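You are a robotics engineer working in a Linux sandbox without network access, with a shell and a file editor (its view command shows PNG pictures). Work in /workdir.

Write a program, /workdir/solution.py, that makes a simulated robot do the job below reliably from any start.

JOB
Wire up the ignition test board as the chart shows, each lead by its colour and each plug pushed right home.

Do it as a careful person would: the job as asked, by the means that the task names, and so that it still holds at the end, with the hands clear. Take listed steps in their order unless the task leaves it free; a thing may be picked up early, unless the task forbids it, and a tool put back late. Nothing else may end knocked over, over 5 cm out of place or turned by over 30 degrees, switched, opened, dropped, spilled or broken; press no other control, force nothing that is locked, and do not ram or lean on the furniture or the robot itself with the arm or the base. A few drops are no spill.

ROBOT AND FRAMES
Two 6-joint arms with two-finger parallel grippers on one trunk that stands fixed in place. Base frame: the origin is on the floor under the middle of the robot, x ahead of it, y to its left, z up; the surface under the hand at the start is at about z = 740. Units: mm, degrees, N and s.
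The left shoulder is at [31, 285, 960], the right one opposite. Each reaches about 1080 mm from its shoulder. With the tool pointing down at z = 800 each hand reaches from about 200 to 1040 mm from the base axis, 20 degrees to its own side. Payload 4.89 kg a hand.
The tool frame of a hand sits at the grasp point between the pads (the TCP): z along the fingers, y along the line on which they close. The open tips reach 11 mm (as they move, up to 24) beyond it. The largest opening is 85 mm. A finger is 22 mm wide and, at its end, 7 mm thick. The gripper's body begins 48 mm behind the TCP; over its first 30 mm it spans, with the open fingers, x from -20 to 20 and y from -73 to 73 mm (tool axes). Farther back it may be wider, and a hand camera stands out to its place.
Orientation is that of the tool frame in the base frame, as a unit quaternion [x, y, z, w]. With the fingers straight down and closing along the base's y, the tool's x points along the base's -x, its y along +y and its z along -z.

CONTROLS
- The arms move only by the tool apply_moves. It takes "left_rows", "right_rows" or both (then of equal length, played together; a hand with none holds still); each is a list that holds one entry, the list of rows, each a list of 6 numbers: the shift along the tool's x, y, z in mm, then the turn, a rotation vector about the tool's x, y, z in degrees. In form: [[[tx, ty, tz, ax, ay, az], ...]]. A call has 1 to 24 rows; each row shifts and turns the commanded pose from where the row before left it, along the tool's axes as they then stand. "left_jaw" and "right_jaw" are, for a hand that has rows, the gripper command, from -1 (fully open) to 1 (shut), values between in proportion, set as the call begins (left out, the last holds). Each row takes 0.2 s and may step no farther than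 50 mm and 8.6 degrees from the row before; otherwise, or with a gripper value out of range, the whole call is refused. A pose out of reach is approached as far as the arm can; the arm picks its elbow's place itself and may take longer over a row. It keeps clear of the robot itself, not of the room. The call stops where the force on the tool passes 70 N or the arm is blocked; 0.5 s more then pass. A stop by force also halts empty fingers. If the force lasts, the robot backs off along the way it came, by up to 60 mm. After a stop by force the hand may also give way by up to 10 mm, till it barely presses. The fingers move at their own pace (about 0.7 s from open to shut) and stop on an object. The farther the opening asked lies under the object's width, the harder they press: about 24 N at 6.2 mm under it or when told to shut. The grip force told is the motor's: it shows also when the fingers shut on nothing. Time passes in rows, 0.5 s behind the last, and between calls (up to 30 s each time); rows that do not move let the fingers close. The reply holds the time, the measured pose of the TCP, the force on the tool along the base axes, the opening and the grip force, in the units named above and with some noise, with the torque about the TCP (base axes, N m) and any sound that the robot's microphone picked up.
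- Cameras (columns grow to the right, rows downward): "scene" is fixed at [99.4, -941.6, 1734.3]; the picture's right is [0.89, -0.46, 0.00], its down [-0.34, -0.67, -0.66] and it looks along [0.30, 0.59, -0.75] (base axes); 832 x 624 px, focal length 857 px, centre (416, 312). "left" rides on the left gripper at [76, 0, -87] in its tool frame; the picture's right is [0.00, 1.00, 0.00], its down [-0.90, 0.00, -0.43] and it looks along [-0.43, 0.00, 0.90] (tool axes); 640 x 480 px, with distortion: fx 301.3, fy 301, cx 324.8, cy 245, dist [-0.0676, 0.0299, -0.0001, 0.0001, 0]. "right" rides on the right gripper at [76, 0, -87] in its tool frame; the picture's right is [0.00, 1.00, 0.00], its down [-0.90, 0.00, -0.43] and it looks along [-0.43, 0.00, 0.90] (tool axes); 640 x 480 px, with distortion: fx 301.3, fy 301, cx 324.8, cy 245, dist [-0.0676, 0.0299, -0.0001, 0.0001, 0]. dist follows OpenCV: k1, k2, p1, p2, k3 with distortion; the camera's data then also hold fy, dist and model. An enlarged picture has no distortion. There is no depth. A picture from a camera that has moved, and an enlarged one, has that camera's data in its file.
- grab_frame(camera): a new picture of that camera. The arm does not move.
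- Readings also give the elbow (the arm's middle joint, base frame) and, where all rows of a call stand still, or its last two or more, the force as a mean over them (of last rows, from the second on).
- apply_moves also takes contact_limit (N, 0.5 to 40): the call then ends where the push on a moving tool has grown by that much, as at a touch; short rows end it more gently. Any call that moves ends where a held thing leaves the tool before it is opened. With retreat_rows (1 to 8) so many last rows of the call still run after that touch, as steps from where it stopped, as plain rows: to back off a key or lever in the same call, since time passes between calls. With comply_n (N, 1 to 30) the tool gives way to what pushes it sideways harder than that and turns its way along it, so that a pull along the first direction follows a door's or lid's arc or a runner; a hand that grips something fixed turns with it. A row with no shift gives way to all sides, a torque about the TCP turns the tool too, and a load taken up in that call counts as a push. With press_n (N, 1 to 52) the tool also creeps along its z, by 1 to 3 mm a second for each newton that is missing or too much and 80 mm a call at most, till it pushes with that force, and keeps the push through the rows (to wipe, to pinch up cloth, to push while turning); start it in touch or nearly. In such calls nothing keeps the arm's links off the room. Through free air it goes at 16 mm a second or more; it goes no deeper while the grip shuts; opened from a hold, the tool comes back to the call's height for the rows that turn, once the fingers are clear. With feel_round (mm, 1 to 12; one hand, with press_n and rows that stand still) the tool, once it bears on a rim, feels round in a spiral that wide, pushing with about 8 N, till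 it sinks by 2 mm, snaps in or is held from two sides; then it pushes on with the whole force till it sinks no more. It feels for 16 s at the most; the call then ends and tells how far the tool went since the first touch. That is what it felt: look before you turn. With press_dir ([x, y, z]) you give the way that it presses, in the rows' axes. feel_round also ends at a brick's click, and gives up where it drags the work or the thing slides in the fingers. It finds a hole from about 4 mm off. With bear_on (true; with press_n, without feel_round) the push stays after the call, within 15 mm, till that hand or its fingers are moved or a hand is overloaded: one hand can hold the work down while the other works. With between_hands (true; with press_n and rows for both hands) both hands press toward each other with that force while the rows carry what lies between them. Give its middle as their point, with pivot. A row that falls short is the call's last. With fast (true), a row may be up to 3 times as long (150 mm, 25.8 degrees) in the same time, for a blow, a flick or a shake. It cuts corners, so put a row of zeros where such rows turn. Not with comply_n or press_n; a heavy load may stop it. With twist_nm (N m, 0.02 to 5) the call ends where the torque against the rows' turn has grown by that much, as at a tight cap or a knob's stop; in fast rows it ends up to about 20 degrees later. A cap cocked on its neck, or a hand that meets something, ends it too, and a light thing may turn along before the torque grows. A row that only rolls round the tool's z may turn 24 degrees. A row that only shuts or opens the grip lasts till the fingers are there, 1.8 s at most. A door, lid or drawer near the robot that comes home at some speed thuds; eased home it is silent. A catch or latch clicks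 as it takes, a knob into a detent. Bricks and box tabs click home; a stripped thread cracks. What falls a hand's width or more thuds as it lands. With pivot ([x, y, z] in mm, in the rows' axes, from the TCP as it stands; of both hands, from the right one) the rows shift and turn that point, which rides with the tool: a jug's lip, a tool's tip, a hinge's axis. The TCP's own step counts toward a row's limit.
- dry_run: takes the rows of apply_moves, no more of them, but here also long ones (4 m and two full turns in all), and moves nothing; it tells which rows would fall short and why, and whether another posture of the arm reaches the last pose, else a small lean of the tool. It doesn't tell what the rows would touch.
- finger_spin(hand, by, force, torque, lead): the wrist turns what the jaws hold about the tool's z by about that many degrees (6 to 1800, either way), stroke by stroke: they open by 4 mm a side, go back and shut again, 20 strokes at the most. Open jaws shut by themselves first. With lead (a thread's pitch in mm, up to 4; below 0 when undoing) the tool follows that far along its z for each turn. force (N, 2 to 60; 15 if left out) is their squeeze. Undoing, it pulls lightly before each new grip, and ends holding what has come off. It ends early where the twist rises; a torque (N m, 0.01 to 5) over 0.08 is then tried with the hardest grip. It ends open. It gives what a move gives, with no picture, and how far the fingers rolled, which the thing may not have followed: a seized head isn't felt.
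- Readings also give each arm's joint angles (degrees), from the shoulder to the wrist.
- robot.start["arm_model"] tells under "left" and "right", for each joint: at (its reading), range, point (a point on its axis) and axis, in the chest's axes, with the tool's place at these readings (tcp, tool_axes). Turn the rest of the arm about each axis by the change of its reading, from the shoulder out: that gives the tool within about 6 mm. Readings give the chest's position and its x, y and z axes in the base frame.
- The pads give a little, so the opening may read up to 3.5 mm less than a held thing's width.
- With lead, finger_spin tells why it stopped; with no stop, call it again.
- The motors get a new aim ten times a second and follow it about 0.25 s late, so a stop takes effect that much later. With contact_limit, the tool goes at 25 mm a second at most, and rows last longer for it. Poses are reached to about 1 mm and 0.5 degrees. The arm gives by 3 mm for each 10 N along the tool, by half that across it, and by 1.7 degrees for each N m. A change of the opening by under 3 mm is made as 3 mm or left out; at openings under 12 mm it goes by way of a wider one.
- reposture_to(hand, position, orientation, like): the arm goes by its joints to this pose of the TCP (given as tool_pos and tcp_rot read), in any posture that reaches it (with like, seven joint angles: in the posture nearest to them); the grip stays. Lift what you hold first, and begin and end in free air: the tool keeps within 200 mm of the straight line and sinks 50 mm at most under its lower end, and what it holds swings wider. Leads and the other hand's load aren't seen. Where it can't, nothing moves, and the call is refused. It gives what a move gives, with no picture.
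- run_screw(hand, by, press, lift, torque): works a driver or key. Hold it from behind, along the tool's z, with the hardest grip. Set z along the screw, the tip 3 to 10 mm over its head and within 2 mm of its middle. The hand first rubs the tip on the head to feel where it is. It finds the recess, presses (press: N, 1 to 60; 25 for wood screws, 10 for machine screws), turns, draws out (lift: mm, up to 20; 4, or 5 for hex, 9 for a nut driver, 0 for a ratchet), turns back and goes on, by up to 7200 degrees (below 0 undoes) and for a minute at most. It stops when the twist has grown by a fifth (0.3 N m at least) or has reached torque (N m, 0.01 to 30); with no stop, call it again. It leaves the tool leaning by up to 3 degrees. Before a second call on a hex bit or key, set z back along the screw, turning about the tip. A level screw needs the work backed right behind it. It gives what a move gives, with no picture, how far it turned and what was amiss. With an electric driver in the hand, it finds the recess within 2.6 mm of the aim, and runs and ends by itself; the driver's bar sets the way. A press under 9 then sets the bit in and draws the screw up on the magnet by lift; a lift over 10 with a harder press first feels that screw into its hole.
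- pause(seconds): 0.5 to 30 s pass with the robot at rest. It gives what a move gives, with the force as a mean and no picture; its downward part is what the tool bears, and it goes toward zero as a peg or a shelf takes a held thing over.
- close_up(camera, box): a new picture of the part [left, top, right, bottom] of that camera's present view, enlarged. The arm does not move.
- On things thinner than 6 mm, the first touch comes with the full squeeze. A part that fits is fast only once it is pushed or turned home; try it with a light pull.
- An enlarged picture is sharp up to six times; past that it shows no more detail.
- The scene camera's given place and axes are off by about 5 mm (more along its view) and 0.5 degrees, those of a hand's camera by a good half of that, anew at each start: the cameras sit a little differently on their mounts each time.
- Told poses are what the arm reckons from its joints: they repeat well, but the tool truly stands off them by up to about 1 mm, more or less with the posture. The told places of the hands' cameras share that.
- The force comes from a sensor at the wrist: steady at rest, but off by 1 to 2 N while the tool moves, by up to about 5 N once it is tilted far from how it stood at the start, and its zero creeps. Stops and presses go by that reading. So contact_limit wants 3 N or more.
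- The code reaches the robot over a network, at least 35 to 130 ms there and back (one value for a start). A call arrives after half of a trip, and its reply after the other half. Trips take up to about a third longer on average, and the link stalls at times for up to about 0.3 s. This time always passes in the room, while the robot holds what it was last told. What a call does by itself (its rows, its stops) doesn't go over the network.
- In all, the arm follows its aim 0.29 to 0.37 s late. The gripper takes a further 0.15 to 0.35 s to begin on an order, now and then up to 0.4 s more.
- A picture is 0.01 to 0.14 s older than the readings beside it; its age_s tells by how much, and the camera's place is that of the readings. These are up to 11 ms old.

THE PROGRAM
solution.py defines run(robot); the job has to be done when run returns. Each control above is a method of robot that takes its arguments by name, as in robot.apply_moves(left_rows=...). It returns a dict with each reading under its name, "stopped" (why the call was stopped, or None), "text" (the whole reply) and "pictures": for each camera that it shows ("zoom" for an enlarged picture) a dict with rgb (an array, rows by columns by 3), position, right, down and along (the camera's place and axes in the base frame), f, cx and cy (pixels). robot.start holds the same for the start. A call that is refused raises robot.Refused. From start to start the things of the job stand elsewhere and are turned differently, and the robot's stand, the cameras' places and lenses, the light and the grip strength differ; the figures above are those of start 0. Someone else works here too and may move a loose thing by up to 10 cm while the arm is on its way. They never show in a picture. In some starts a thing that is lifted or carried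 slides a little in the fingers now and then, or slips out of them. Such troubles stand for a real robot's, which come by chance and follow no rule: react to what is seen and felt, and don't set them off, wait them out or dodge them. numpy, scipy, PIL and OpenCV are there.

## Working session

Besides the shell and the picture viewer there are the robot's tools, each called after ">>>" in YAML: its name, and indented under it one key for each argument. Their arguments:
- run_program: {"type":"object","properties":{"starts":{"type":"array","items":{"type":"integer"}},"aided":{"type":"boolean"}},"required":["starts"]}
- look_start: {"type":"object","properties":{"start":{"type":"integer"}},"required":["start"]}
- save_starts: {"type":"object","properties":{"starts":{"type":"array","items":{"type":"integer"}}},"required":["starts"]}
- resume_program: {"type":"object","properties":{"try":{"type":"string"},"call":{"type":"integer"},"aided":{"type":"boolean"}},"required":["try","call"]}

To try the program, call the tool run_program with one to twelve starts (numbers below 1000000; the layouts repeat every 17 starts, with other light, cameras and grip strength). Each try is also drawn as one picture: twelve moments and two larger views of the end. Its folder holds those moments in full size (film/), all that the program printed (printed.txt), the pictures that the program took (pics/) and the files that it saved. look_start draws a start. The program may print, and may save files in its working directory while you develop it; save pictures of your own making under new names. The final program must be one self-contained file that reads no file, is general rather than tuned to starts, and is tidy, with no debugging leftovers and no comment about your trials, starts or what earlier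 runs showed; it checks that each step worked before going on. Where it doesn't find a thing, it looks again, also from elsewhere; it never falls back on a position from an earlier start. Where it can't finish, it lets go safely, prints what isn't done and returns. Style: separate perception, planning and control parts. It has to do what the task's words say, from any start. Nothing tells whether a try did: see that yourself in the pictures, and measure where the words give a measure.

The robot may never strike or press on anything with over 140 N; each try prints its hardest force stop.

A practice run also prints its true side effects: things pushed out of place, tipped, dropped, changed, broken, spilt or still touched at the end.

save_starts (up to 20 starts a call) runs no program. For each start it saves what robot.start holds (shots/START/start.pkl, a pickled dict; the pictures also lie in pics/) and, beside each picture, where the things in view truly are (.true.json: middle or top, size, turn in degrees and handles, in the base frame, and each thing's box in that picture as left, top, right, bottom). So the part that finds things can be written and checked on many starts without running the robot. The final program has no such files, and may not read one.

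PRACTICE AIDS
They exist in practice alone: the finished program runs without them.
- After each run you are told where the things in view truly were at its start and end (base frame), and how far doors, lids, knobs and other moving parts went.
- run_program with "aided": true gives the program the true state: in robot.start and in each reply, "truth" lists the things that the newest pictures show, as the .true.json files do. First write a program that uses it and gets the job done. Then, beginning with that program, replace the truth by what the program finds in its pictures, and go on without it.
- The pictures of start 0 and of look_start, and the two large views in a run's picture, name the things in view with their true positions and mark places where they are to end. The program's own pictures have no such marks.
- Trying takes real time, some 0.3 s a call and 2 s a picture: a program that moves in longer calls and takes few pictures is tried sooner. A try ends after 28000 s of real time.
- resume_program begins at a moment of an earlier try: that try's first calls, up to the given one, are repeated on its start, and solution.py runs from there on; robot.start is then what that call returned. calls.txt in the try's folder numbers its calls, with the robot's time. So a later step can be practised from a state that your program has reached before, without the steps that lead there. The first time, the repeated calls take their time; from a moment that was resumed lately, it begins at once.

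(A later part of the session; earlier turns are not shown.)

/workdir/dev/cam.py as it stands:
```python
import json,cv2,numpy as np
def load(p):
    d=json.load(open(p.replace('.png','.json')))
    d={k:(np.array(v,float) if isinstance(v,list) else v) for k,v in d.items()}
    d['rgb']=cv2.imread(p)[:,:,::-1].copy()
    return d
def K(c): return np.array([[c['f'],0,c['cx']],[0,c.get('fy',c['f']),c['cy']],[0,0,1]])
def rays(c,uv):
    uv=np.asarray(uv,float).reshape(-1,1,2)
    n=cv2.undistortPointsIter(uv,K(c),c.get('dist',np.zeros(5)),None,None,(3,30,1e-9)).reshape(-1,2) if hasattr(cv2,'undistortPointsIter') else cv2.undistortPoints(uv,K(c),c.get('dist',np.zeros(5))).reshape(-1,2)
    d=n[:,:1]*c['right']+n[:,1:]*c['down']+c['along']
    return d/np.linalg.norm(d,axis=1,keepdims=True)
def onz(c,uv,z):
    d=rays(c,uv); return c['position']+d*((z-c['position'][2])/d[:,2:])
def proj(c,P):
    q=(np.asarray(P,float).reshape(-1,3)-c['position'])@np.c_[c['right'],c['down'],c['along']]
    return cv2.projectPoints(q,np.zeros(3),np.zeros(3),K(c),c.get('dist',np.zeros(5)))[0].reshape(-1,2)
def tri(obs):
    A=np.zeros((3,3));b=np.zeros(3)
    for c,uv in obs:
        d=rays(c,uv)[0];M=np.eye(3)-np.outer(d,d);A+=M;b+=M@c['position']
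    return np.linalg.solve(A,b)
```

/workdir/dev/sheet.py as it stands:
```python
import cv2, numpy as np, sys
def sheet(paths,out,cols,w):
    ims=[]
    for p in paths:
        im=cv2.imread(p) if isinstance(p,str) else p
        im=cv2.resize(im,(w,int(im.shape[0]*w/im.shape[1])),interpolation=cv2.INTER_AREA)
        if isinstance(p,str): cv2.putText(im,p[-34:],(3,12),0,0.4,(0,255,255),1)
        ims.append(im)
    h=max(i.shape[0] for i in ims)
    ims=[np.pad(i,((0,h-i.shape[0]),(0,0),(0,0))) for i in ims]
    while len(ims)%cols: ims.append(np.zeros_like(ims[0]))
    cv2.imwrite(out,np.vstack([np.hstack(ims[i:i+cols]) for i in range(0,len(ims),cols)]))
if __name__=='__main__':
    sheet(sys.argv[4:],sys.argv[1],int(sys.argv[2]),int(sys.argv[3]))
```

View /workdir/dev/s1.png

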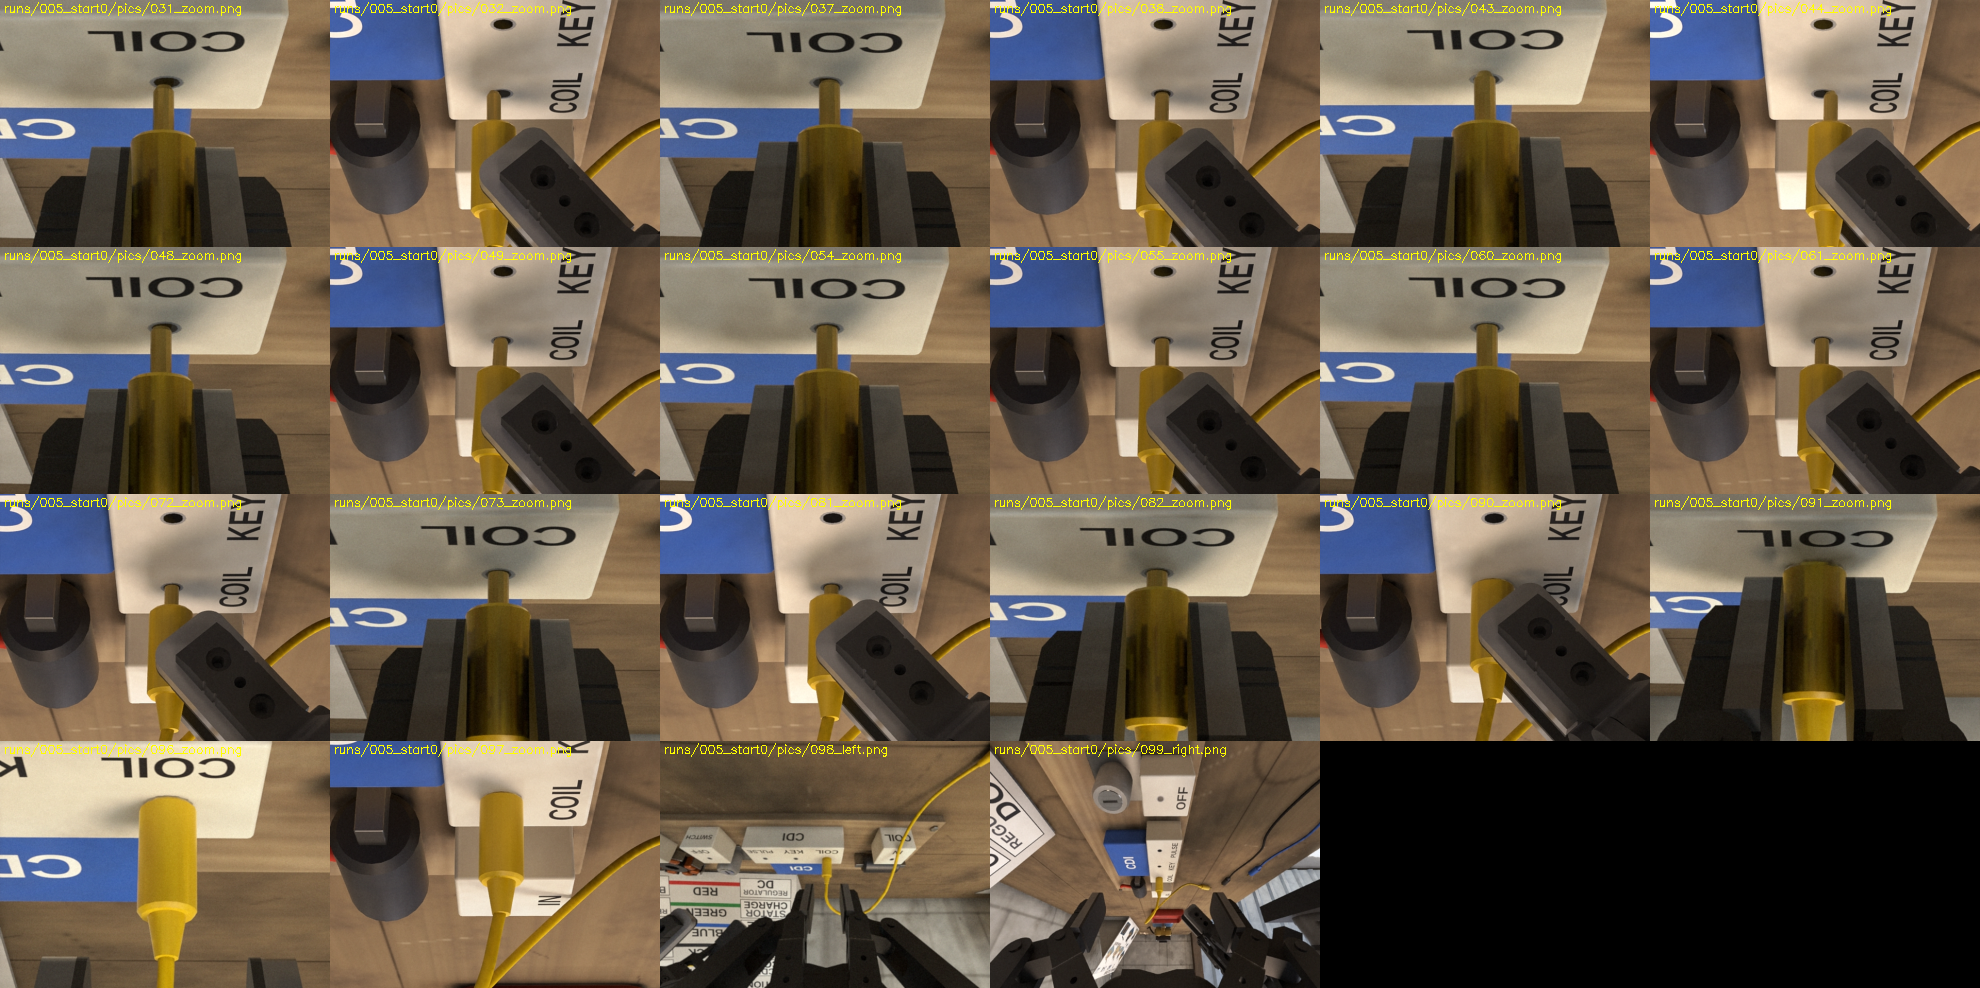

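```bash
mkdir -p /workdir/src; cd /workdir; cat > src/a_head.py <<'E'
"""Wire up the ignition test board as its chart shows.

Each plug is taken off the bench with a leaning hand, turned upright, lined up over its socket with
both hand cameras and pushed in until it snaps.  Units: mm, degrees, N.
"""
from dataclasses import dataclass, replace

import cv2
import numpy as np
from scipy import ndimage
from scipy.optimize import least_squares
from scipy.spatial.transform import Rotation

# ======================================================================================
# The job and its parts
# ======================================================================================

# The sockets as labelled, with their distance along the row from its left end.
SOCKETS = {
    "COIL IN": 0.0, "CDI COIL": 85.0, "CDI KEY": 125.0, "CDI PULSE": 165.0, "SWITCH OFF": 240.0,
    "STATOR PULSE": 330.0, "STATOR CHARGE": 370.0, "REGULATOR AC": 460.0, "REGULATOR DC": 500.0,
    "BATTERY PLUS": 605.0,
}
# The rows of the chart.
WIRING = {
    "yellow": ("CDI COIL", "COIL IN"),
    "black": ("CDI KEY", "SWITCH OFF"),
    "blue": ("STATOR PULSE", "CDI PULSE"),
    "green": ("STATOR CHARGE", "REGULATOR AC"),
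    "red": ("REGULATOR DC", "BATTERY PLUS"),
}
BENCH_Z = 740.0
SOCKET_Z = BENCH_Z + 45.0
HOLE_R = 2.6

# A plug along its own axis, measured from the middle of the barrel towards the pin.
BARREL_R, BARREL_END, PIN_R, PIN_TIP, CONE_END = 6.0, 12.0, 2.0, 24.0, -22.0
LEAD_LENGTH = 275.0

# The gripper in its tool frame.
PAD_TIP, PAD_HALF_WIDTH = 23.7, 11.0
HANDS = ("left", "right")
UP = np.array([0.0, 0.0, 1.0])


def other(hand):
    return "right" if hand == "left" else "left"


def unit(v):
    v = np.asarray(v, float)
    return v / np.maximum(np.linalg.norm(v, axis=-1, keepdims=True), 1e-9)


def heading(yaw):
    return np.array([np.cos(np.radians(yaw)), np.sin(np.radians(yaw)), 0.0])


def yaw_of(v):
    return float(np.degrees(np.arctan2(v[1], v[0])))


def wrap(angle):
    return (angle + 180.0) % 360.0 - 180.0


def ramp(x, low, high):
    """0 at low, 1 at high, straight between."""
    return np.clip((x - low) / (high - low), 0.0, 1.0)


E
cat > src/b_view.py <<'E'
# ======================================================================================
# Perception: pictures and cameras
# ======================================================================================

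@dataclass
class Mount:
    """What is learnt about one hand camera: its error in its own axes, and its white."""
    shift: np.ndarray
    turn: np.ndarray
    white: np.ndarray


class View:
    """One picture with its camera model."""

    def __init__(self, picture, hand, mount):
        self.hand, self.mount = hand, mount
        self.rgb = np.asarray(picture["rgb"], np.float32)
        self.size = np.array(self.rgb.shape[1::-1])
        self.focal = np.array([picture["f"], picture.get("fy", picture["f"])], float)
        self.centre = np.array([picture["cx"], picture["cy"]], float)
        self.k1, self.k2 = np.asarray(picture.get("dist", (0.0, 0.0)), float)[:2]
        self.told_position = np.array(picture["position"], float)
        axes = np.column_stack([picture[k] for k in ("right", "down", "along")])
        self.told_axes = Rotation.from_matrix(axes).as_matrix()
        self.use_mount(mount.shift, mount.turn)
        self.maps = {}

    def use_mount(self, shift, turn):
        self.position = self.told_position + self.told_axes @ shift
        self.axes = self.told_axes @ Rotation.from_rotvec(turn, degrees=True).as_matrix()

    def project(self, points):
        q = (np.asarray(points, float) - self.position) @ self.axes
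        n = q[..., :2] / np.maximum(q[..., 2:], 1e-3)
        r2 = np.minimum((n * n).sum(-1, keepdims=True), 4.0)
        return n * (1 + self.k1 * r2 + self.k2 * r2 * r2) * self.focal + self.centre

    def rays(self, pixels):
        bent = (np.asarray(pixels, float) - self.centre) / self.focal
        n = bent
        for _ in range(8):
            r2 = (n * n).sum(-1, keepdims=True)
            n = bent / (1 + self.k1 * r2 + self.k2 * r2 * r2)
        return unit(np.concatenate([n, np.ones_like(n[..., :1])], -1) @ self.axes.T)

    def on_level(self, pixels, z):
        rays = self.rays(pixels)
        return self.position + rays * (z - self.position[2]) / np.minimum(rays[..., 2:], -1e-3)

    def shows(self, pixels, margin=1.0):
        return np.all((pixels >= margin) & (pixels <= self.size - 1 - margin), axis=-1)

    def pixels_per_mm(self, point):
        return self.focal[0] / max((point - self.position) @ self.axes[:, 2], 1.0)

    def sample(self, image, points):
        """The image's values at points in the room, NaN outside the picture."""
        pixels = self.project(points).astype(np.float32)
        flat = pixels.reshape(-1, 2)
        padded = np.resize(flat, (-(-len(flat) // 1024), 1024, 2))
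        values = cv2.remap(image, padded, None, cv2.INTER_LINEAR,
                           borderMode=cv2.BORDER_CONSTANT, borderValue=(np.nan,) * 4)
        return values.reshape((-1,) + image.shape[2:])[:len(flat)].reshape(pixels.shape[:-1] + image.shape[2:])


def level_grid(centre, half_x, half_y, step):
    """Points of a level rectangle round a centre; rows run along x, columns along y."""
    xs, ys = np.arange(-half_x, half_x + step / 2, step), np.arange(-half_y, half_y + step / 2, step)
    gx, gy = np.meshgrid(xs, ys, indexing="ij")
    return np.stack([gx, gy, np.zeros_like(gx)], -1) + centre


def peaks(score, floor, window):
    """Index pairs of the local maxima above a floor, the highest first."""
    found = np.argwhere((score >= ndimage.maximum_filter(score, window)) & (score > floor))
    return found[np.argsort(-score[tuple(found.T)])]


E
cat > src/c_board.py <<'E'
# ======================================================================================
# Perception: the board
# ======================================================================================

@dataclass
class Board:
    """The row of sockets: where the first one is, and the yaw of the way from front to back."""
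    origin: np.ndarray
    yaw: float

    @property
    def axes(self):
        """Columns: along the row, from front to back, up."""
        return np.column_stack([heading(self.yaw - 90), heading(self.yaw), UP])

    def socket(self, name):
        return self.origin + SOCKETS[name] * self.axes[:, 0]

    def local(self, points):
        return (points - self.origin) @ self.axes


def spot_holes(view):
    """Places at socket height that look like a small dark hole in a bright face."""
    grid = level_grid(np.r_[view.position[:2], SOCKET_Z], 380, 450, 1.0)
    grey = np.nan_to_num(view.sample(view.rgb.mean(2), grid))
    smooth = cv2.GaussianBlur(grey, (0, 0), 1.0)
    round_about = [np.roll(smooth, (round(r * np.cos(a)), round(r * np.sin(a))), (0, 1))
                   for r in (6, 8.5) for a in np.arange(12) * np.pi / 6]
    darkest = np.min(round_about, 0)
    score = (darkest - smooth) / (darkest + 15) * (darkest > 0.9 * np.median(grey[grey > 0]))
    return np.array([grid[i, j] for i, j in peaks(score, 0.15, 7)[:40]]).reshape(-1, 3)


def match_board(spots):
    """The board whose sockets best match the spots, or None."""
    offsets = np.array(list(SOCKETS.values()))
    gaps = offsets[None] - offsets[:, None]
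    best, best_score = None, 5.0
    for a in spots:
        for b in spots:
            length = np.linalg.norm(b - a)
            if length < 70 or b[1] >= a[1]:
                continue
            along = (b - a) / length
            for first in np.nonzero(np.abs(gaps - length) < 4 + 0.03 * length)[0]:
                origin = a - offsets[first] * along
                misses = np.linalg.norm(origin + offsets[:, None, None] * along - spots, axis=2).min(1)
                score = np.exp(-(misses / 9) ** 2).sum()
                if score > best_score:
                    best, best_score = Board(origin, yaw_of(along) + 90), score
    return best


def find_hole(view, guess, reach):
    """The pixel of the hole's middle, if a clean hole shows within reach of the guess."""
    step = 0.25
    grid = level_grid(guess, reach + 8, reach + 8, step)
    grey = view.sample(view.rgb.mean(2), grid)
    if np.isnan(grey).mean() > 0.3:
        return None
    grey = np.nan_to_num(grey)
    blur = max(0.6, 0.8 / view.pixels_per_mm(guess))
    smooth = cv2.GaussianBlur(grey, (0, 0), blur / step)
    ring = HOLE_R + 1.6 + 1.5 * blur
    round_about = np.array([np.roll(smooth, (round(ring / step * np.cos(a)), round(ring / step * np.sin(a))), (0, 1))
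                            for a in np.arange(16) * np.pi / 8])
    inside = cv2.GaussianBlur(grey, (0, 0), 1.4 / step)
    score = (round_about.min(0) - inside) / (round_about.max(0) + 15)
    score[np.linalg.norm(grid - guess, axis=2) > reach] = 0
    index = np.unravel_index(np.argmax(score), score.shape)
    if score[index] < 0.1:
        return None
    middle = grid[index]
    for _ in range(3):
        offset = (grid - middle)[..., :2]
        radius = np.linalg.norm(offset, axis=2)
        rim = (radius > ring - 0.6) & (radius < ring + 0.6)
        terms = np.dstack([offset, np.ones_like(radius)])
        face = terms @ np.linalg.lstsq(terms[rim], grey[rim], rcond=None)[0]
        weight = ramp(1 - grey / np.maximum(face, 1), 0.08, 0.3) * (radius < ring - 0.3)
        if weight.sum() * step ** 2 < 6:
            return None
        middle = (grid * weight[..., None]).sum((0, 1)) / weight.sum()
    return view.project(middle)


def calibrate(views, board, mounts, reach):
    """Fit the board's place and the hand cameras' mounts to the holes in the views.

    Returns the board and the number of holes that agree with the fit for each hand."""
    seen = [(view, name, pixel) for view in views for name in SOCKETS
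            for pixel in [find_hole(view, board.socket(name), reach)] if pixel is not None]

    def unpack(x):
        for view in views:
            own = x[4:10] if view.hand == "left" else x[10:16]
            view.use_mount(own[:3], own[3:])
        return Board(x[:3].copy(), x[3])

    def misses(x):
        fitted = unpack(x)
        return np.array([(view.project(fitted.socket(name)) - pixel) / view.pixels_per_mm(fitted.socket(name))
                         for view, name, pixel in seen]).reshape(-1, 2)

    spread = np.tile([4.0, 4.0, 8.0, 0.6, 0.6, 0.6], 2)
    start = np.concatenate([board.origin, [board.yaw]] + [np.r_[mounts[h].shift, mounts[h].turn] for h in HANDS])
    x = least_squares(lambda x: np.r_[misses(x).ravel() / 0.5, x[4:] / spread, (x[2] - SOCKET_Z) / 0.5],
                      start, loss="soft_l1").x
    good = np.linalg.norm(misses(x), axis=1) < 1.5
    board = unpack(x)
    counts = {}
    for hand, own in zip(HANDS, (x[4:10], x[10:16])):
        mounts[hand].shift, mounts[hand].turn = own[:3], own[3:]
        faces = [view.sample(view.rgb, board.socket(name) + 8 * board.axes[:, 0] * [[1], [-1]])
                 for (view, name, _), ok in zip(seen, good) if ok and view.hand == hand]
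        counts[hand] = len(faces)
        if faces:
            faces = np.concatenate(faces)
            mounts[hand].white = np.nanmedian(faces / faces[:, 1:2], axis=0)
    return board, counts


E
cat > dev/lib.py <<'E'
import glob,os,json,pickle,sys,time
src=''.join(open(f).read() for f in sorted(glob.glob('/workdir/src/*.py')))
open('/workdir/dev/_all.py','w').write(src)
exec(compile(src,'/workdir/dev/_all.py','exec'))
from cam import load
from sheet import sheet
def mounts0(): return {h:Mount(np.zeros(3),np.zeros(3),np.ones(3)) for h in HANDS}
np.set_printoptions(precision=2,suppress=True,linewidth=200)
E
cd dev; cat > t_board.py <<'E'
from lib import *
for i in range(20):
    s=pickle.load(open(f'../shots/{i}/start.pkl','rb')); M=mounts0(); t=time.time()
    V=[View(s['pictures'][h],h,M[h]) for h in HANDS]
    sp=[spot_holes(v) for v in V]
    b=match_board(np.concatenate(sp))
    ch=[t for t in json.load(open(f'../shots/{i}/pics/000_scene.true.json'))['things'] if t['name']=='wiring chart'][0]
    if b is None: print(i,'none',[len(x) for x in sp]); continue
    b,c=calibrate(V,b,M,12)
    f=heading(ch['yaw']+90); s_=heading(ch['yaw']); C=np.array(ch['centre'])
    print(i,[len(x) for x in sp],b.origin,round(b.yaw,1),c,M['left'].shift,M['right'].shift,M['left'].white,'chartfront',b.local(np.array([C-96*f+210*s_,C-96*f-210*s_]))[:,:2].round().ravel(),round(time.time()-t,1))
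M=mounts0()
V=[]
for f in sorted(glob.glob('../runs/003_start0/pics/*_left.png')+glob.glob('../runs/003_start0/pics/*_right.png'))+['../runs/004_start0/pics/'+n+'.png' for n in('005_left','016_left','022_left','027_right')]:
    h='left' if 'left' in f else 'right'; V.append(View(load(f),h,M[h]))
b=match_board(np.concatenate([spot_holes(v) for v in V[:1]+V[4:5]]))
for r in (12,4):
    b,c=calibrate(V,b,M,r); print(b,c,M)
for v in V:
    print(v.hand,[(v.on_level(p,b.origin[2])-b.socket(n))[:2].round(1).tolist() for n in SOCKETS for p in [find_hole(v,b.socket(n),4)] if p is not None])
E
python3 t_board.py
```

```text
0 [40, 39] [580.92 249.3  784.96] 0.1 {'left': 7, 'right': 9} [ 0.38  0.35 -7.31] [-0.38  0.64 -3.04] [1.04 1.   0.9 ] chartfront [571. 126. 152. 156.] 1.0
1 [40, 28] [480.28 299.32 784.99] -0.1 {'left': 5, 'right': 6} [-0.85 -1.19  0.67] [ 0.85  1.51 -3.16] [1.07 1.   0.88] chartfront [417. 165.  -2. 135.] 0.7
2 [20, 39] [481.81 299.95 784.99] -0.1 {'left': 6, 'right': 7} [-1.01 -0.15 -2.32] [1.01 0.4  0.09] [1.1  1.   0.84] chartfront [610. 148. 191. 126.] 0.7
3 [29, 21] [476.87 301.96 784.99] 0.2 {'left': 8, 'right': 0} [ 0.    0.38 -3.44] [0. 0. 0.] [1.1  1.   0.86] chartfront [606. 172. 187. 151.] 0.6
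4 [40, 29] [479.58 248.63 784.96] 0.2 {'left': 4, 'right': 5} [ 0.1   0.98 -4.57] [-0.11  0.08 -5.85] [1.03 1.   0.91] chartfront [477. 141.  57. 150.] 0.7
5 [29, 40] [481.2  300.65 784.99] -0.4 {'left': 7, 'right': 5} [-0.91  0.11 -1.18] [ 0.91  0.19 -1.31] [1.04 1.   0.89] chartfront [553. 183. 133. 181.] 0.6
6 [15, 40] [480.32 299.17 784.99] -0.2 {'left': 0, 'right': 6} [ 0.  0. -0.] [-0.    0.37 -3.36] [1. 1. 1.] chartfront [586. 196. 168. 158.] 0.5
7 [40, 40] [482.25 299.97 784.98] 0.2 {'left': 0, 'right': 8} [ 0. -0. -0.] [-0.    0.57 -5.85] [1. 1. 1.] chartfront [500. 175.  80. 161.] 0.8
8 none [35, 36]
9 [40, 35] [530.14 198.84 784.99] 0.0 {'left': 6, 'right': 7} [-0.67 -0.52  0.5 ] [ 0.67  0.91 -4.03] [1.05 1.   0.91] chartfront [614. 141. 196. 185.] 0.7
10 [40, 15] [481.57 302.84 784.99] -0.1 {'left': 6, 'right': 0} [ 0.    0.32 -2.81] [0. 0. 0.] [1.06 1.   0.89] chartfront [478. 178.  59. 155.] 0.5
11 [39, 25] [480.84 299.09 784.99] 0.3 {'left': 7, 'right': 0} [-0.    0.4  -3.68] [0. 0. 0.] [1.09 1.   0.9 ] chartfront [421. 132.   3. 178.] 0.6
12 [13, 27] [579.63 297.64 784.98] 0.1 {'left': 7, 'right': 7} [ 0.3  -0.83 -0.7 ] [-0.29  1.45 -4.58] [1.11 1.   0.84] chartfront [542. 198. 122. 198.] 0.6
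13 [9, 40] [478.32 301.63 784.98] -0.1 {'left': 0, 'right': 8} [ 0.  0. -0.] [-0.    0.66 -7.51] [1. 1. 1.] chartfront [559. 153. 143. 210.] 0.5
14 [34, 30] [479.63 300.88 784.98] 0.3 {'left': 4, 'right': 2} [-0.74  0.71 -3.95] [ 0.74 -0.29  0.04] [1.08 1.   0.88] chartfront [567. 129. 150. 175.] 0.6
15 none [34, 40]
16 [29, 15] [579.72 248.99 784.99] -0.1 {'left': 5, 'right': 4} [ 1.57  0.83 -1.74] [-1.58 -0.48 -1.13] [1.06 1.   0.89] chartfront [556. 142. 136. 141.] 0.5
17 [40, 31] [582.24 249.73 784.99] 0.1 {'left': 6, 'right': 9} [-0.84 -0.05 -2.94] [ 0.84  0.39 -0.02] [1.09 1.   0.84] chartfront [572. 124. 153. 154.] 0.7
18 [40, 17] [477.28 297.26 784.99] 0.1 {'left': 6, 'right': 0} [-0.    0.2  -1.75] [0. 0. 0.] [1.07 1.   0.89] chartfront [416. 167.  -3. 138.] 0.5
19 [17, 40] [481.7  300.11 784.97] -0.0 {'left': 7, 'right': 5} [ 0.23  1.66 -4.88] [-0.23 -0.66 -3.49] [1.08 1.   0.86] chartfront [611. 147. 191. 125.] 0.8
Board(origin=array([580.75, 249.52, 783.53]), yaw=np.float64(-0.024243968746217513)) {'left': 38, 'right': 31} {'left': Mount(shift=array([ 0.16, -1.41, -6.59]), turn=array([-0.16, -0.02, -0.08]), white=array([1.04, 1.  , 0.9 ], dtype=float32)), 'right': Mount(shift=array([-0.04, -1.53, -2.41]), turn=array([-0.2 , -0.17,  0.23]), white=array([1.08, 1.  , 0.91], dtype=float32))}
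Board(origin=array([580.65, 249.54, 783.54]), yaw=np.float64(-0.013639312473599202)) {'left': 39, 'right': 32} {'left': Mount(shift=array([ 0.16, -1.22, -6.58]), turn=array([-0.1 , -0.01, -0.09]), white=array([1.04, 1.  , 0.9 ], dtype=float32)), 'right': Mount(shift=array([-0.05, -1.59, -2.38]), turn=array([-0.21, -0.17,  0.21]), white=array([1.08, 1.  , 0.91], dtype=float32))}
left [[-0.1, -0.1], [-0.1, -0.2], [-0.1, -0.2], [-0.1, -0.2], [-0.1, -0.2], [-0.1, -0.1], [-0.1, -0.0]]
right [[-0.0, -0.1], [-0.1, -0.1], [-0.0, -0.1], [0.0, -0.1], [0.1, -0.1], [0.1, -0.2], [0.1, -0.2], [0.1, -0.2], [0.1, -0.2]]
left [[-0.3, 0.1], [-0.3, 0.0], [-0.3, 0.0], [-0.3, 0.0], [-0.3, 0.1]]
left [[-0.0, -0.0], [-0.0, -0.2], [0.0, -0.2], [0.0, -0.3], [0.0, -0.3], [-0.0, -0.3], [0.0, -0.3]]
left [[-0.0, 0.2], [0.0, 0.2], [-0.0, 0.1], [-0.0, 0.1], [0.0, 0.0], [-0.0, 0.0], [-0.0, 0.1], [-0.1, 0.2]]
right [[0.2, 0.5], [0.2, 0.5], [0.2, 0.3], [0.2, 0.3], [0.2, 0.2], [0.2, 0.2], [0.2, 0.2]]
right [[-0.1, 0.2], [0.0, 0.2], [-0.0, 0.2], [0.0, 0.1], [0.0, -0.1]]
right [[0.1, 0.1], [0.1, 0.1], [0.1, 0.1], [0.1, 0.1]]
right [[-0.1, 0.0], [-0.2, 0.1], [-0.2, 0.2]]
right [[-0.2, 0.3]]
left [[-0.1, -0.0], [-0.1, -0.0]]
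left [[-0.2, -0.0], [-0.3, 0.0], [-0.2, 0.1], [-0.3, 0.3], [-0.3, 0.4], [-0.4, 0.8]]
left [[1.4, 0.0], [1.2, -0.3], [1.2, -0.6], [0.9, -0.8]]
right [[1.4, -1.3], [1.4, -1.0], [1.3, -0.7], [1.2, -0.3]]
```

```bash
cd /workdir/dev; cat > t_geo.py <<'E'
from lib import *
M=mounts0();V=[]
for f in sorted(glob.glob('../runs/003_start0/pics/*_left.png')+glob.glob('../runs/003_start0/pics/*_right.png')):
    h='left' if 'left' in f else 'right'; V.append(View(load(f),h,M[h]))
b=match_board(np.concatenate([spot_holes(v) for v in V[:2]]))
for r in (12,4): b,c=calibrate(V,b,M,r)
print(b)
boxes=[(-20,20,-28,12,12,45),(65,185,-28,12,12,45),(220,260,-28,12,12,45),(310,390,-28,12,12,45),(440,520,-28,12,12,45),(585,625,-28,12,12,45),
(-42,647,-41,79,0,12),(-32,32,18,44,12,42),(85,165,12,62,12,38),(222,258,14,52,12,50),(312,388,12,84,12,36),(456,504,12,62,12,40),(568,642,14,60,12,72)]
out=[]
pics=[(V[2],),(V[5],),(V[7],),(V[8],)]
for n in('004_start0/pics/005_left','004_start0/pics/016_left','004_start0/pics/027_right','004_start0/pics/022_left'):
    h=n.split('_')[-1]; pics.append((View(load('../runs/'+n+'.png'),h,M[h]),))
for v, in pics:
    im=cv2.resize(v.rgb[:,:,::-1].astype(np.uint8),None,fx=1.5,fy=1.5,interpolation=cv2.INTER_CUBIC)
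    for u0,u1,v0,v1,z0,z1 in boxes:
        C=np.array([[u,w,z-45] for u in(u0,u1) for w in(v0,v1) for z in(z0,z1)],float)@b.axes.T+b.origin
        for i in range(8):
            for k in(1,2,4):
                if not i&k:
                    P=np.linspace(C[i],C[i|k],40); P=P[((P-v.position)@v.axes[:,2])>30]; p=v.project(P); p=p[v.shows(p)]
                    if len(p)>1: cv2.polylines(im,[(p*1.5+.25).round().astype(np.int32)],False,(0,255,0),1)
    out.append(im[:520])
sheet([out[i] for i in(0,2,3,5,6,7)],'s1.png',2,960)
E
python3 t_geo.py
```

```text
Board(origin=array([581.91, 249.62, 784.96]), yaw=np.float64(0.025877940276852567))
```

View /workdir/dev/s1.png

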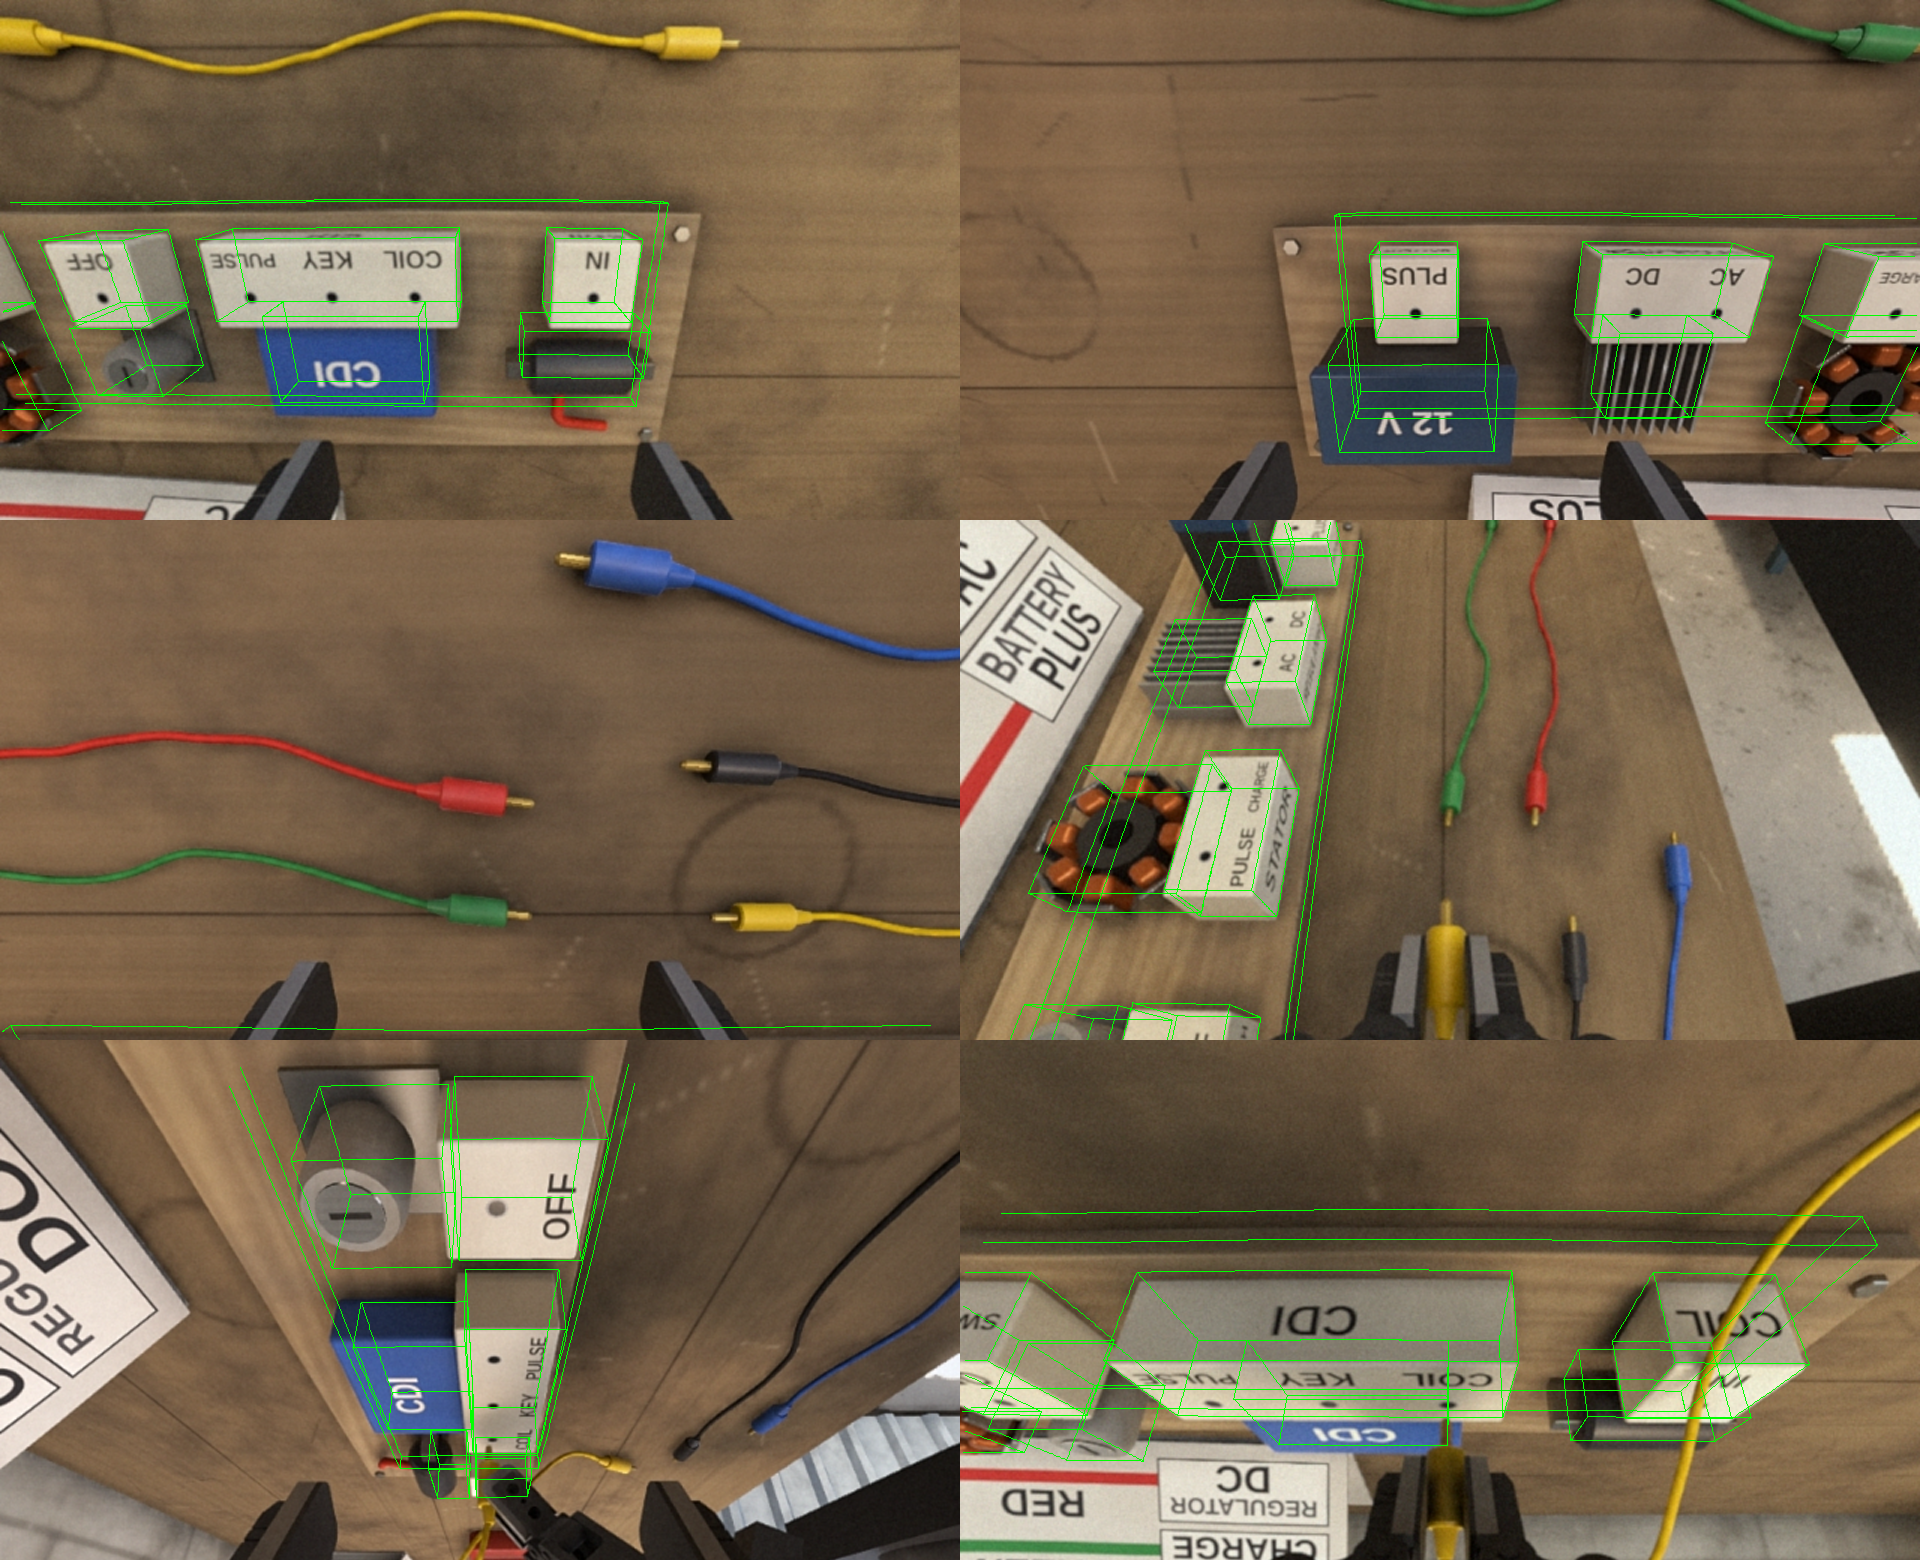

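```bash
cd /workdir; cat > src/e_motion.py <<'E'
# ======================================================================================
# Planning: poses, arms and clearance
# ======================================================================================

CAMERA_PLACE = np.array([76.0, 0.0, -87.0])
CAMERA_CLEAR_VIEW = unit([-0.21, 0.0, 0.98])   # the middle of what the fingers leave free


@dataclass(frozen=True)
class Pose:
    """A tool pose with a level closing line.

    At yaw 0 the camera is on the robot's side; a positive pitch swings the fingers forward."""
    position: np.ndarray
    yaw: float = 0.0
    pitch: float = 0.0

    @property
    def axes(self):
        forward, sin, cos = heading(self.yaw), np.sin(np.radians(self.pitch)), np.cos(np.radians(self.pitch))
        return np.column_stack([-cos * forward - sin * UP, heading(self.yaw + 90), sin * forward - cos * UP])

    def moved(self, shift):
        return replace(self, position=self.position + shift)

    def at_height(self, z):
        return replace(self, position=np.r_[self.position[:2], z])


def pose_with(tool_point, place, yaw, pitch):
    """The pose that puts a point given in the tool frame at a place in the room."""
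    return Pose(place - Pose(place, yaw, pitch).axes @ tool_point, yaw, pitch)


def pose_looking_at(target, distance, yaw, pitch):
    return pose_with(CAMERA_PLACE + distance * CAMERA_CLEAR_VIEW, target, yaw, pitch)


def interpolate(start, waypoints, step, turn):
    """Evenly spaced poses from start through the waypoints."""
    poses = []
    for goal in waypoints:
        shift, yaw, pitch = goal.position - start.position, goal.yaw - start.yaw, goal.pitch - start.pitch
        count = int(np.ceil(max(np.linalg.norm(shift) / step, np.hypot(yaw, pitch) / turn, 1)))
        poses += [Pose(start.position + t * shift, start.yaw + t * yaw, start.pitch + t * pitch)
                  for t in np.arange(1, count + 1) / count]
        start = goal
    return poses


class ArmModel:
    """Forward and inverse kinematics from the robot's own description of an arm."""

    def __init__(self, model, chest):
        self.moving = [i for i, axis in enumerate(model["axis"]) if np.any(axis)]
        self.rest = np.array(model["at"])[self.moving]
        self.limits = np.array(model["range"])[self.moving]
        self.points = np.array(model["point"])[self.moving] + chest
        self.joint_axes = unit(np.array(model["axis"])[self.moving])
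        self.tcp, self.tool = np.array(model["tcp"]) + chest, np.array(model["tool_axes"]).T

    def forward(self, joints):
        """The TCP, the tool's axes, and a point and the direction of each joint's axis."""
        turns = Rotation.from_rotvec(self.joint_axes * (joints - self.rest)[:, None], degrees=True).as_matrix()
        rotation, shift, points, axes = np.eye(3), np.zeros(3), [], []
        for point, axis, turn in zip(self.points, self.joint_axes, turns):
            points.append(rotation @ point + shift)
            axes.append(rotation @ axis)
            rotation = rotation @ turn
            shift = points[-1] - rotation @ point
        return rotation @ self.tcp + shift, rotation @ self.tool, np.array(points), np.array(axes)

    def inverse(self, pose, joints):
        """Joint angles close to the given ones that reach the pose well within their range, or None."""
        start, goal_axes = joints, pose.axes
        for _ in range(8):
            tcp, tool, points, axes = self.forward(joints)
            error = np.r_[(pose.position - tcp) / 300, 0.5 * np.cross(tool.T, goal_axes.T).sum(0)]
            if np.linalg.norm(error) < 5e-3:
                within = np.all((joints > self.limits[:, 0] + 3) & (joints < self.limits[:, 1] - 3))
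                smooth = np.abs(joints - start).max() < 30 and joints[2] > 20 and abs(joints[4]) % 180 > 12
                return joints if within and smooth and abs(joints[4]) < 168 else None
            jacobian = np.vstack([np.cross(axes, tcp - points).T / 300, axes.T])
            joints = joints + np.degrees(np.linalg.solve(jacobian.T @ jacobian + 1e-4 * np.eye(6), jacobian.T @ error))
        return None

    def balls(self, joints):
        """Balls (x, y, z, radius) that cover the forearm and the wrist."""
        tcp, tool, points, _ = self.forward(joints)
        forearm = [np.r_[p, 60] for p in np.linspace(points[2], points[3], 6)]
        return np.array(forearm + [np.r_[points[4], 62], np.r_[tcp - 242 * tool[:, 2], 60]])


def finger_balls(opening):
    """Balls that cover the two fingers and their links, in the tool frame."""
    inner = opening / 2
    tip = PAD_TIP - 13 * (opening / 85) ** 2.2
    one = [(x, inner + 4, tip - 4, 4) for x in (-7, 0, 7)]
    one += [(x, inner + 7, tip - back, 7) for x in (-4.5, 4.5) for back in (12, 21, 30)]
    one += [(x, inner + out, tip - back, 9) for x in (-5, 5) for out, back in ((17, 35), (24, 40), (33, 49))]
    one += [(0, 0.5 * inner + 42, -44, 11), (0, 0.2 * inner + 54, -66, 12)]
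    one += [(x, 0.5 * inner + 18, -38, 12) for x in (-8, 8)]
    one = np.array(one, float)
    return np.vstack([one, one * [1, -1, 1, 1]])


HAND_BALLS = np.array([(0, -22, -66, 24), (0, 22, -66, 24), (0, 0, -105, 40), (0, 0, -145, 44), (0, 0, -190, 46),
                       (45, 0, -112, 20), (80, 0, -100, 27)], float)


def placed(balls, pose):
    return np.column_stack([balls[:, :3] @ pose.axes.T + pose.position, balls[:, 3]])


# The board's plate, its socket blocks and its parts: from and to along the row, front to back, and top.
BOARD_BOXES = np.array([
    (-58, 678, -36, 104, -31), (-20, 20, -27, 13, 0), (65, 185, -27, 13, 0), (220, 260, -27, 13, 0),
    (310, 390, -27, 13, 0), (440, 520, -27, 13, 0), (585, 625, -27, 13, 0),
    (-36, 36, 18, 80, 0), (80, 170, 13, 74, -4), (222, 258, 18, 56, 8), (310, 390, 13, 92, -6),
    (450, 510, 13, 72, -2), (558, 652, 15, 72, 30)], float)
CHART_FOOT, CHART_LEAN = 100.0, np.radians(25)   # nothing is moved behind this slope


class Room:
    """What the arms must keep clear of."""

    def __init__(self):
        self.board = None
        self.plugged = {}   # socket name: colour

    def clearance(self, balls):
        """The gap from each ball to the board, its plugs and the chart."""
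        if self.board is None:
            return balls[:, 2] - balls[:, 3] - (BENCH_Z + 150)
        u, v, z = self.board.local(balls[:, :3]).T
        boxes = np.vstack([BOARD_BOXES] + [(SOCKETS[s] - 6, SOCKETS[s] + 6, -6, 6, 45) for s in self.plugged]).T[..., None]
        outside = np.array([np.maximum(boxes[0] - u, u - boxes[1]), np.maximum(boxes[2] - v, v - boxes[3]), z - boxes[4]])
        to_boxes = np.linalg.norm(np.maximum(outside, 0), axis=0) + np.minimum(outside.max(0), 0)
        to_chart = (CHART_FOOT - v) * np.cos(CHART_LEAN) + (balls[:, 2] - BENCH_Z) * np.sin(CHART_LEAN)
        return np.minimum(to_boxes.min(0), to_chart) - balls[:, 3]


def gap_between(balls, others):
    return (np.linalg.norm(balls[:, None, :3] - others[:, :3], axis=2) - balls[:, 3:] - others[:, 3]).min()


@dataclass(frozen=True)
class ArmState:
    pose: Pose
    joints: np.ndarray
    opening: float


class Planner:
    """Finds ways for one arm that keep it clear of the room and of the other arm."""
    TRAVEL_Z = BENCH_Z + 250

    def __init__(self, models, room):
        self.models, self.room = models, room

    def body(self, hand, state):
        return np.vstack([self.models[hand].balls(state.joints), placed(HAND_BALLS, state.pose),
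                          placed(finger_balls(state.opening), state.pose)])

    def hand_gap(self, pose, opening):
        """The hand's least gap to the board, the chart and (but for the fingers) the bench."""
        hand, fingers = placed(HAND_BALLS, pose), placed(finger_balls(opening), pose)
        return min(self.room.clearance(hand).min() - 5, (hand[:, 2] - hand[:, 3]).min() - BENCH_Z - 5,
                   self.room.clearance(fingers).min())

    def follow(self, hand, state, waypoints, obstacle=None, margin=0.0):
        """The arm's state at the end of the waypoints, or None if the way isn't open."""
        model, joints = self.models[hand], state.joints
        for pose in interpolate(state.pose, waypoints, 30, 12):
            joints = model.inverse(pose, joints)
            if joints is None or self.hand_gap(pose, state.opening) < margin:
                return None
            arm = model.balls(joints)
            if min(self.room.clearance(arm).min(), (arm[:, 2] - arm[:, 3]).min() - BENCH_Z) < 8:
                return None
            if obstacle is not None and gap_between(self.body(hand, ArmState(pose, joints, state.opening)), obstacle) < 15:
                return None
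        return ArmState(waypoints[-1], joints, state.opening)

    def route(self, hand, state, goal, obstacle=None, height=TRAVEL_Z):
        """Waypoints to the goal, travelling no lower than height, and the state there; or None."""
        start = state.pose
        nearest = start.yaw + wrap(goal.yaw - start.yaw)
        for yaw in (nearest, nearest - 360 * np.sign(nearest)):
            if abs(yaw) > 270:
                continue
            end = replace(goal, yaw=yaw)
            for z, by_middle in ((height, False), (height + 70, False), (height + 30, True)):
                way = [start.at_height(max(start.position[2], z)), end.at_height(max(end.position[2], z)), end]
                if by_middle:
                    middle = (way[0].position + way[1].position) / 2
                    way.insert(1, Pose(np.r_[400, middle[1:]], (start.yaw + yaw) / 2, 0))
                reached = self.follow(hand, state, way, obstacle)
                if reached is not None:
                    return way, reached
        return None


E
cat > src/g_control.py <<'E'
# ======================================================================================
# Control: moving and looking
# ======================================================================================

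class Hand:
    """Moves one hand and takes its pictures.  All hands share the robot's newest readings."""

    def __init__(self, robot, name, readings, model):
        self.robot, self.name, self.readings, self.model = robot, name, readings, model
        self.mount = Mount(np.zeros(3), np.zeros(3), np.ones(3))
        self.pose = Pose(self.position)
        self.asked_opening = self.opening
        self.sounds = ""
        self.resync()
        first = robot.start["pictures"][name]
        self.lens = View(first, name, self.mount)
        self.lens_place = (self.lens.told_position - self.position) @ self.axes
        self.lens_axes = self.axes.T @ self.lens.told_axes

    def read(self, what):
        return np.array(self.readings[f"{self.name}_{what}"], float)

    position = property(lambda self: self.read("tool_pos"))
    axes = property(lambda self: Rotation.from_quat(self.read("tcp_rot")).as_matrix())
    force = property(lambda self: self.read("ft_force"))
    opening = property(lambda self: float(self.read("opening")))
    state = property(lambda self: ArmState(self.pose, self.read("joint angles")[self.model.moving], self.opening))

    def resync(self):
        """Take the measured pose as the commanded one, as the robot does after a stop."""
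        self.commanded = self.position, self.axes
        side, along = self.axes[:, 1], self.axes[:, 2]
        yaw = self.pose.yaw + wrap(yaw_of(side) - 90 - self.pose.yaw)
        self.pose = Pose(self.position, yaw, float(np.degrees(np.arctan2(along @ heading(yaw), -along[2]))))

    def call(self, control, **arguments):
        reply = getattr(self.robot, control)(**arguments)
        self.readings.update({k: v for k, v in reply.items() if k.startswith(HANDS)})
        self.sounds += " ".join(line for line in reply["text"].splitlines() if line.startswith("heard"))
        return reply

    def move(self, waypoints, step=45.0, turn=8.0, opening=None, **options):
        """Go through the waypoints.  Returns why the robot stopped short, or None."""
        poses = interpolate(self.pose, waypoints, step, turn)
        if opening is not None:
            self.asked_opening = opening
            options[f"{self.name}_jaw"] = float(np.clip(1 - 2 * opening / 85, -1, 1))
        while poses:
            rows = []
            while poses and len(rows) < 24:
                position, axes = self.commanded
                shift = (poses[0].position - position) @ axes
                spin = Rotation.from_matrix(axes.T @ poses[0].axes).as_rotvec(degrees=True)
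                share = min(1.0, 49 / max(np.linalg.norm(shift), 1), 8.5 / max(np.linalg.norm(spin), 1))
                rows.append([float(x) for x in share * np.r_[shift, spin]])
                self.commanded = (position + share * axes @ shift,
                                  axes @ Rotation.from_rotvec(share * spin, degrees=True).as_matrix())
                if share == 1.0:
                    self.pose = poses.pop(0)
            reply = self.call("apply_moves", **{f"{self.name}_rows": [rows]}, **options)
            if reply["stopped"]:
                self.resync()
                return reply["stopped"]
        return None

    def grip(self, opening):
        return self.move([self.pose], opening=opening)

    def look(self):
        return View(self.call("grab_frame", camera=self.name)["pictures"][self.name], self.name, self.mount)

    def look_closely(self, target, radius):
        """An enlarged picture of what lies within radius of the target."""
        lens = self.lens
        lens.told_position, lens.told_axes = self.position + self.axes @ self.lens_place, self.axes @ self.lens_axes
        lens.use_mount(self.mount.shift, self.mount.turn)
        half = np.clip(radius * lens.pixels_per_mm(target), 40, 220) * np.array([4 / 3, 1])
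        middle = np.clip(lens.project(target), half, lens.size - half)
        box = [int(round(x)) for x in np.r_[middle - half, middle + half]]
        return View(self.call("close_up", camera=self.name, box=box)["pictures"]["zoom"], self.name, self.mount)


E
cat > dev/survey_main.txt <<'E'
def run(robot):
    readings=dict(robot.start); room=Room()
    models={h:ArmModel(robot.start['arm_model'][h],np.array(robot.start['chest position'])) for h in HANDS}
    hands={h:Hand(robot,h,readings,models[h]) for h in HANDS}; pl=Planner(models,room)
    mounts={h:hands[h].mount for h in HANDS}
    views=[View(robot.start['pictures'][h],h,mounts[h]) for h in HANDS]
    def go(h,goal,height=900):
        r=pl.route(h,hands[h].state,goal,pl.body(other(h),hands[other(h)].state),height)
        if r is None: print('no route',h,goal); return False
        s=hands[h].move(r[0]); print(h,s,(hands[h].position-goal.position).round(1),(hands[h].state.joints-r[1].joints).round(1)); return True
    for h,s in zip(HANDS,(1,-1)):
        go(h,Pose(np.array([480,s*220,1030.]))); views.append(hands[h].look())
    b=match_board(np.concatenate([spot_holes(v) for v in views[2:]])); print(b)
    room.board=b
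    at=lambda u,v,z: b.origin+b.axes@[u,v,z]
    go('right',Pose(np.array([380,-520,1030.])))
    for h,s,u in (('left',1,130),('right',-1,480)):
        for goal in (pose_looking_at(at(u,-30,0),190,0,25),pose_looking_at(at(u+s*70,-110,-40),270,s*80,-35),pose_looking_at(at(u-s*110,-110,-40),270,-s*80,-35),pose_looking_at(at(u,-115,-40),320,0,-12)):
            if go(h,goal): views.append(hands[h].look())
        go(h,Pose(np.array([380,s*520,1030.])))
    for r in (12,4): b,c=calibrate(views,b,mounts,r)
    print(b,c,mounts)
E
cat src/*.py dev/survey_main.txt > solution.py
```

```text
(no output)
```

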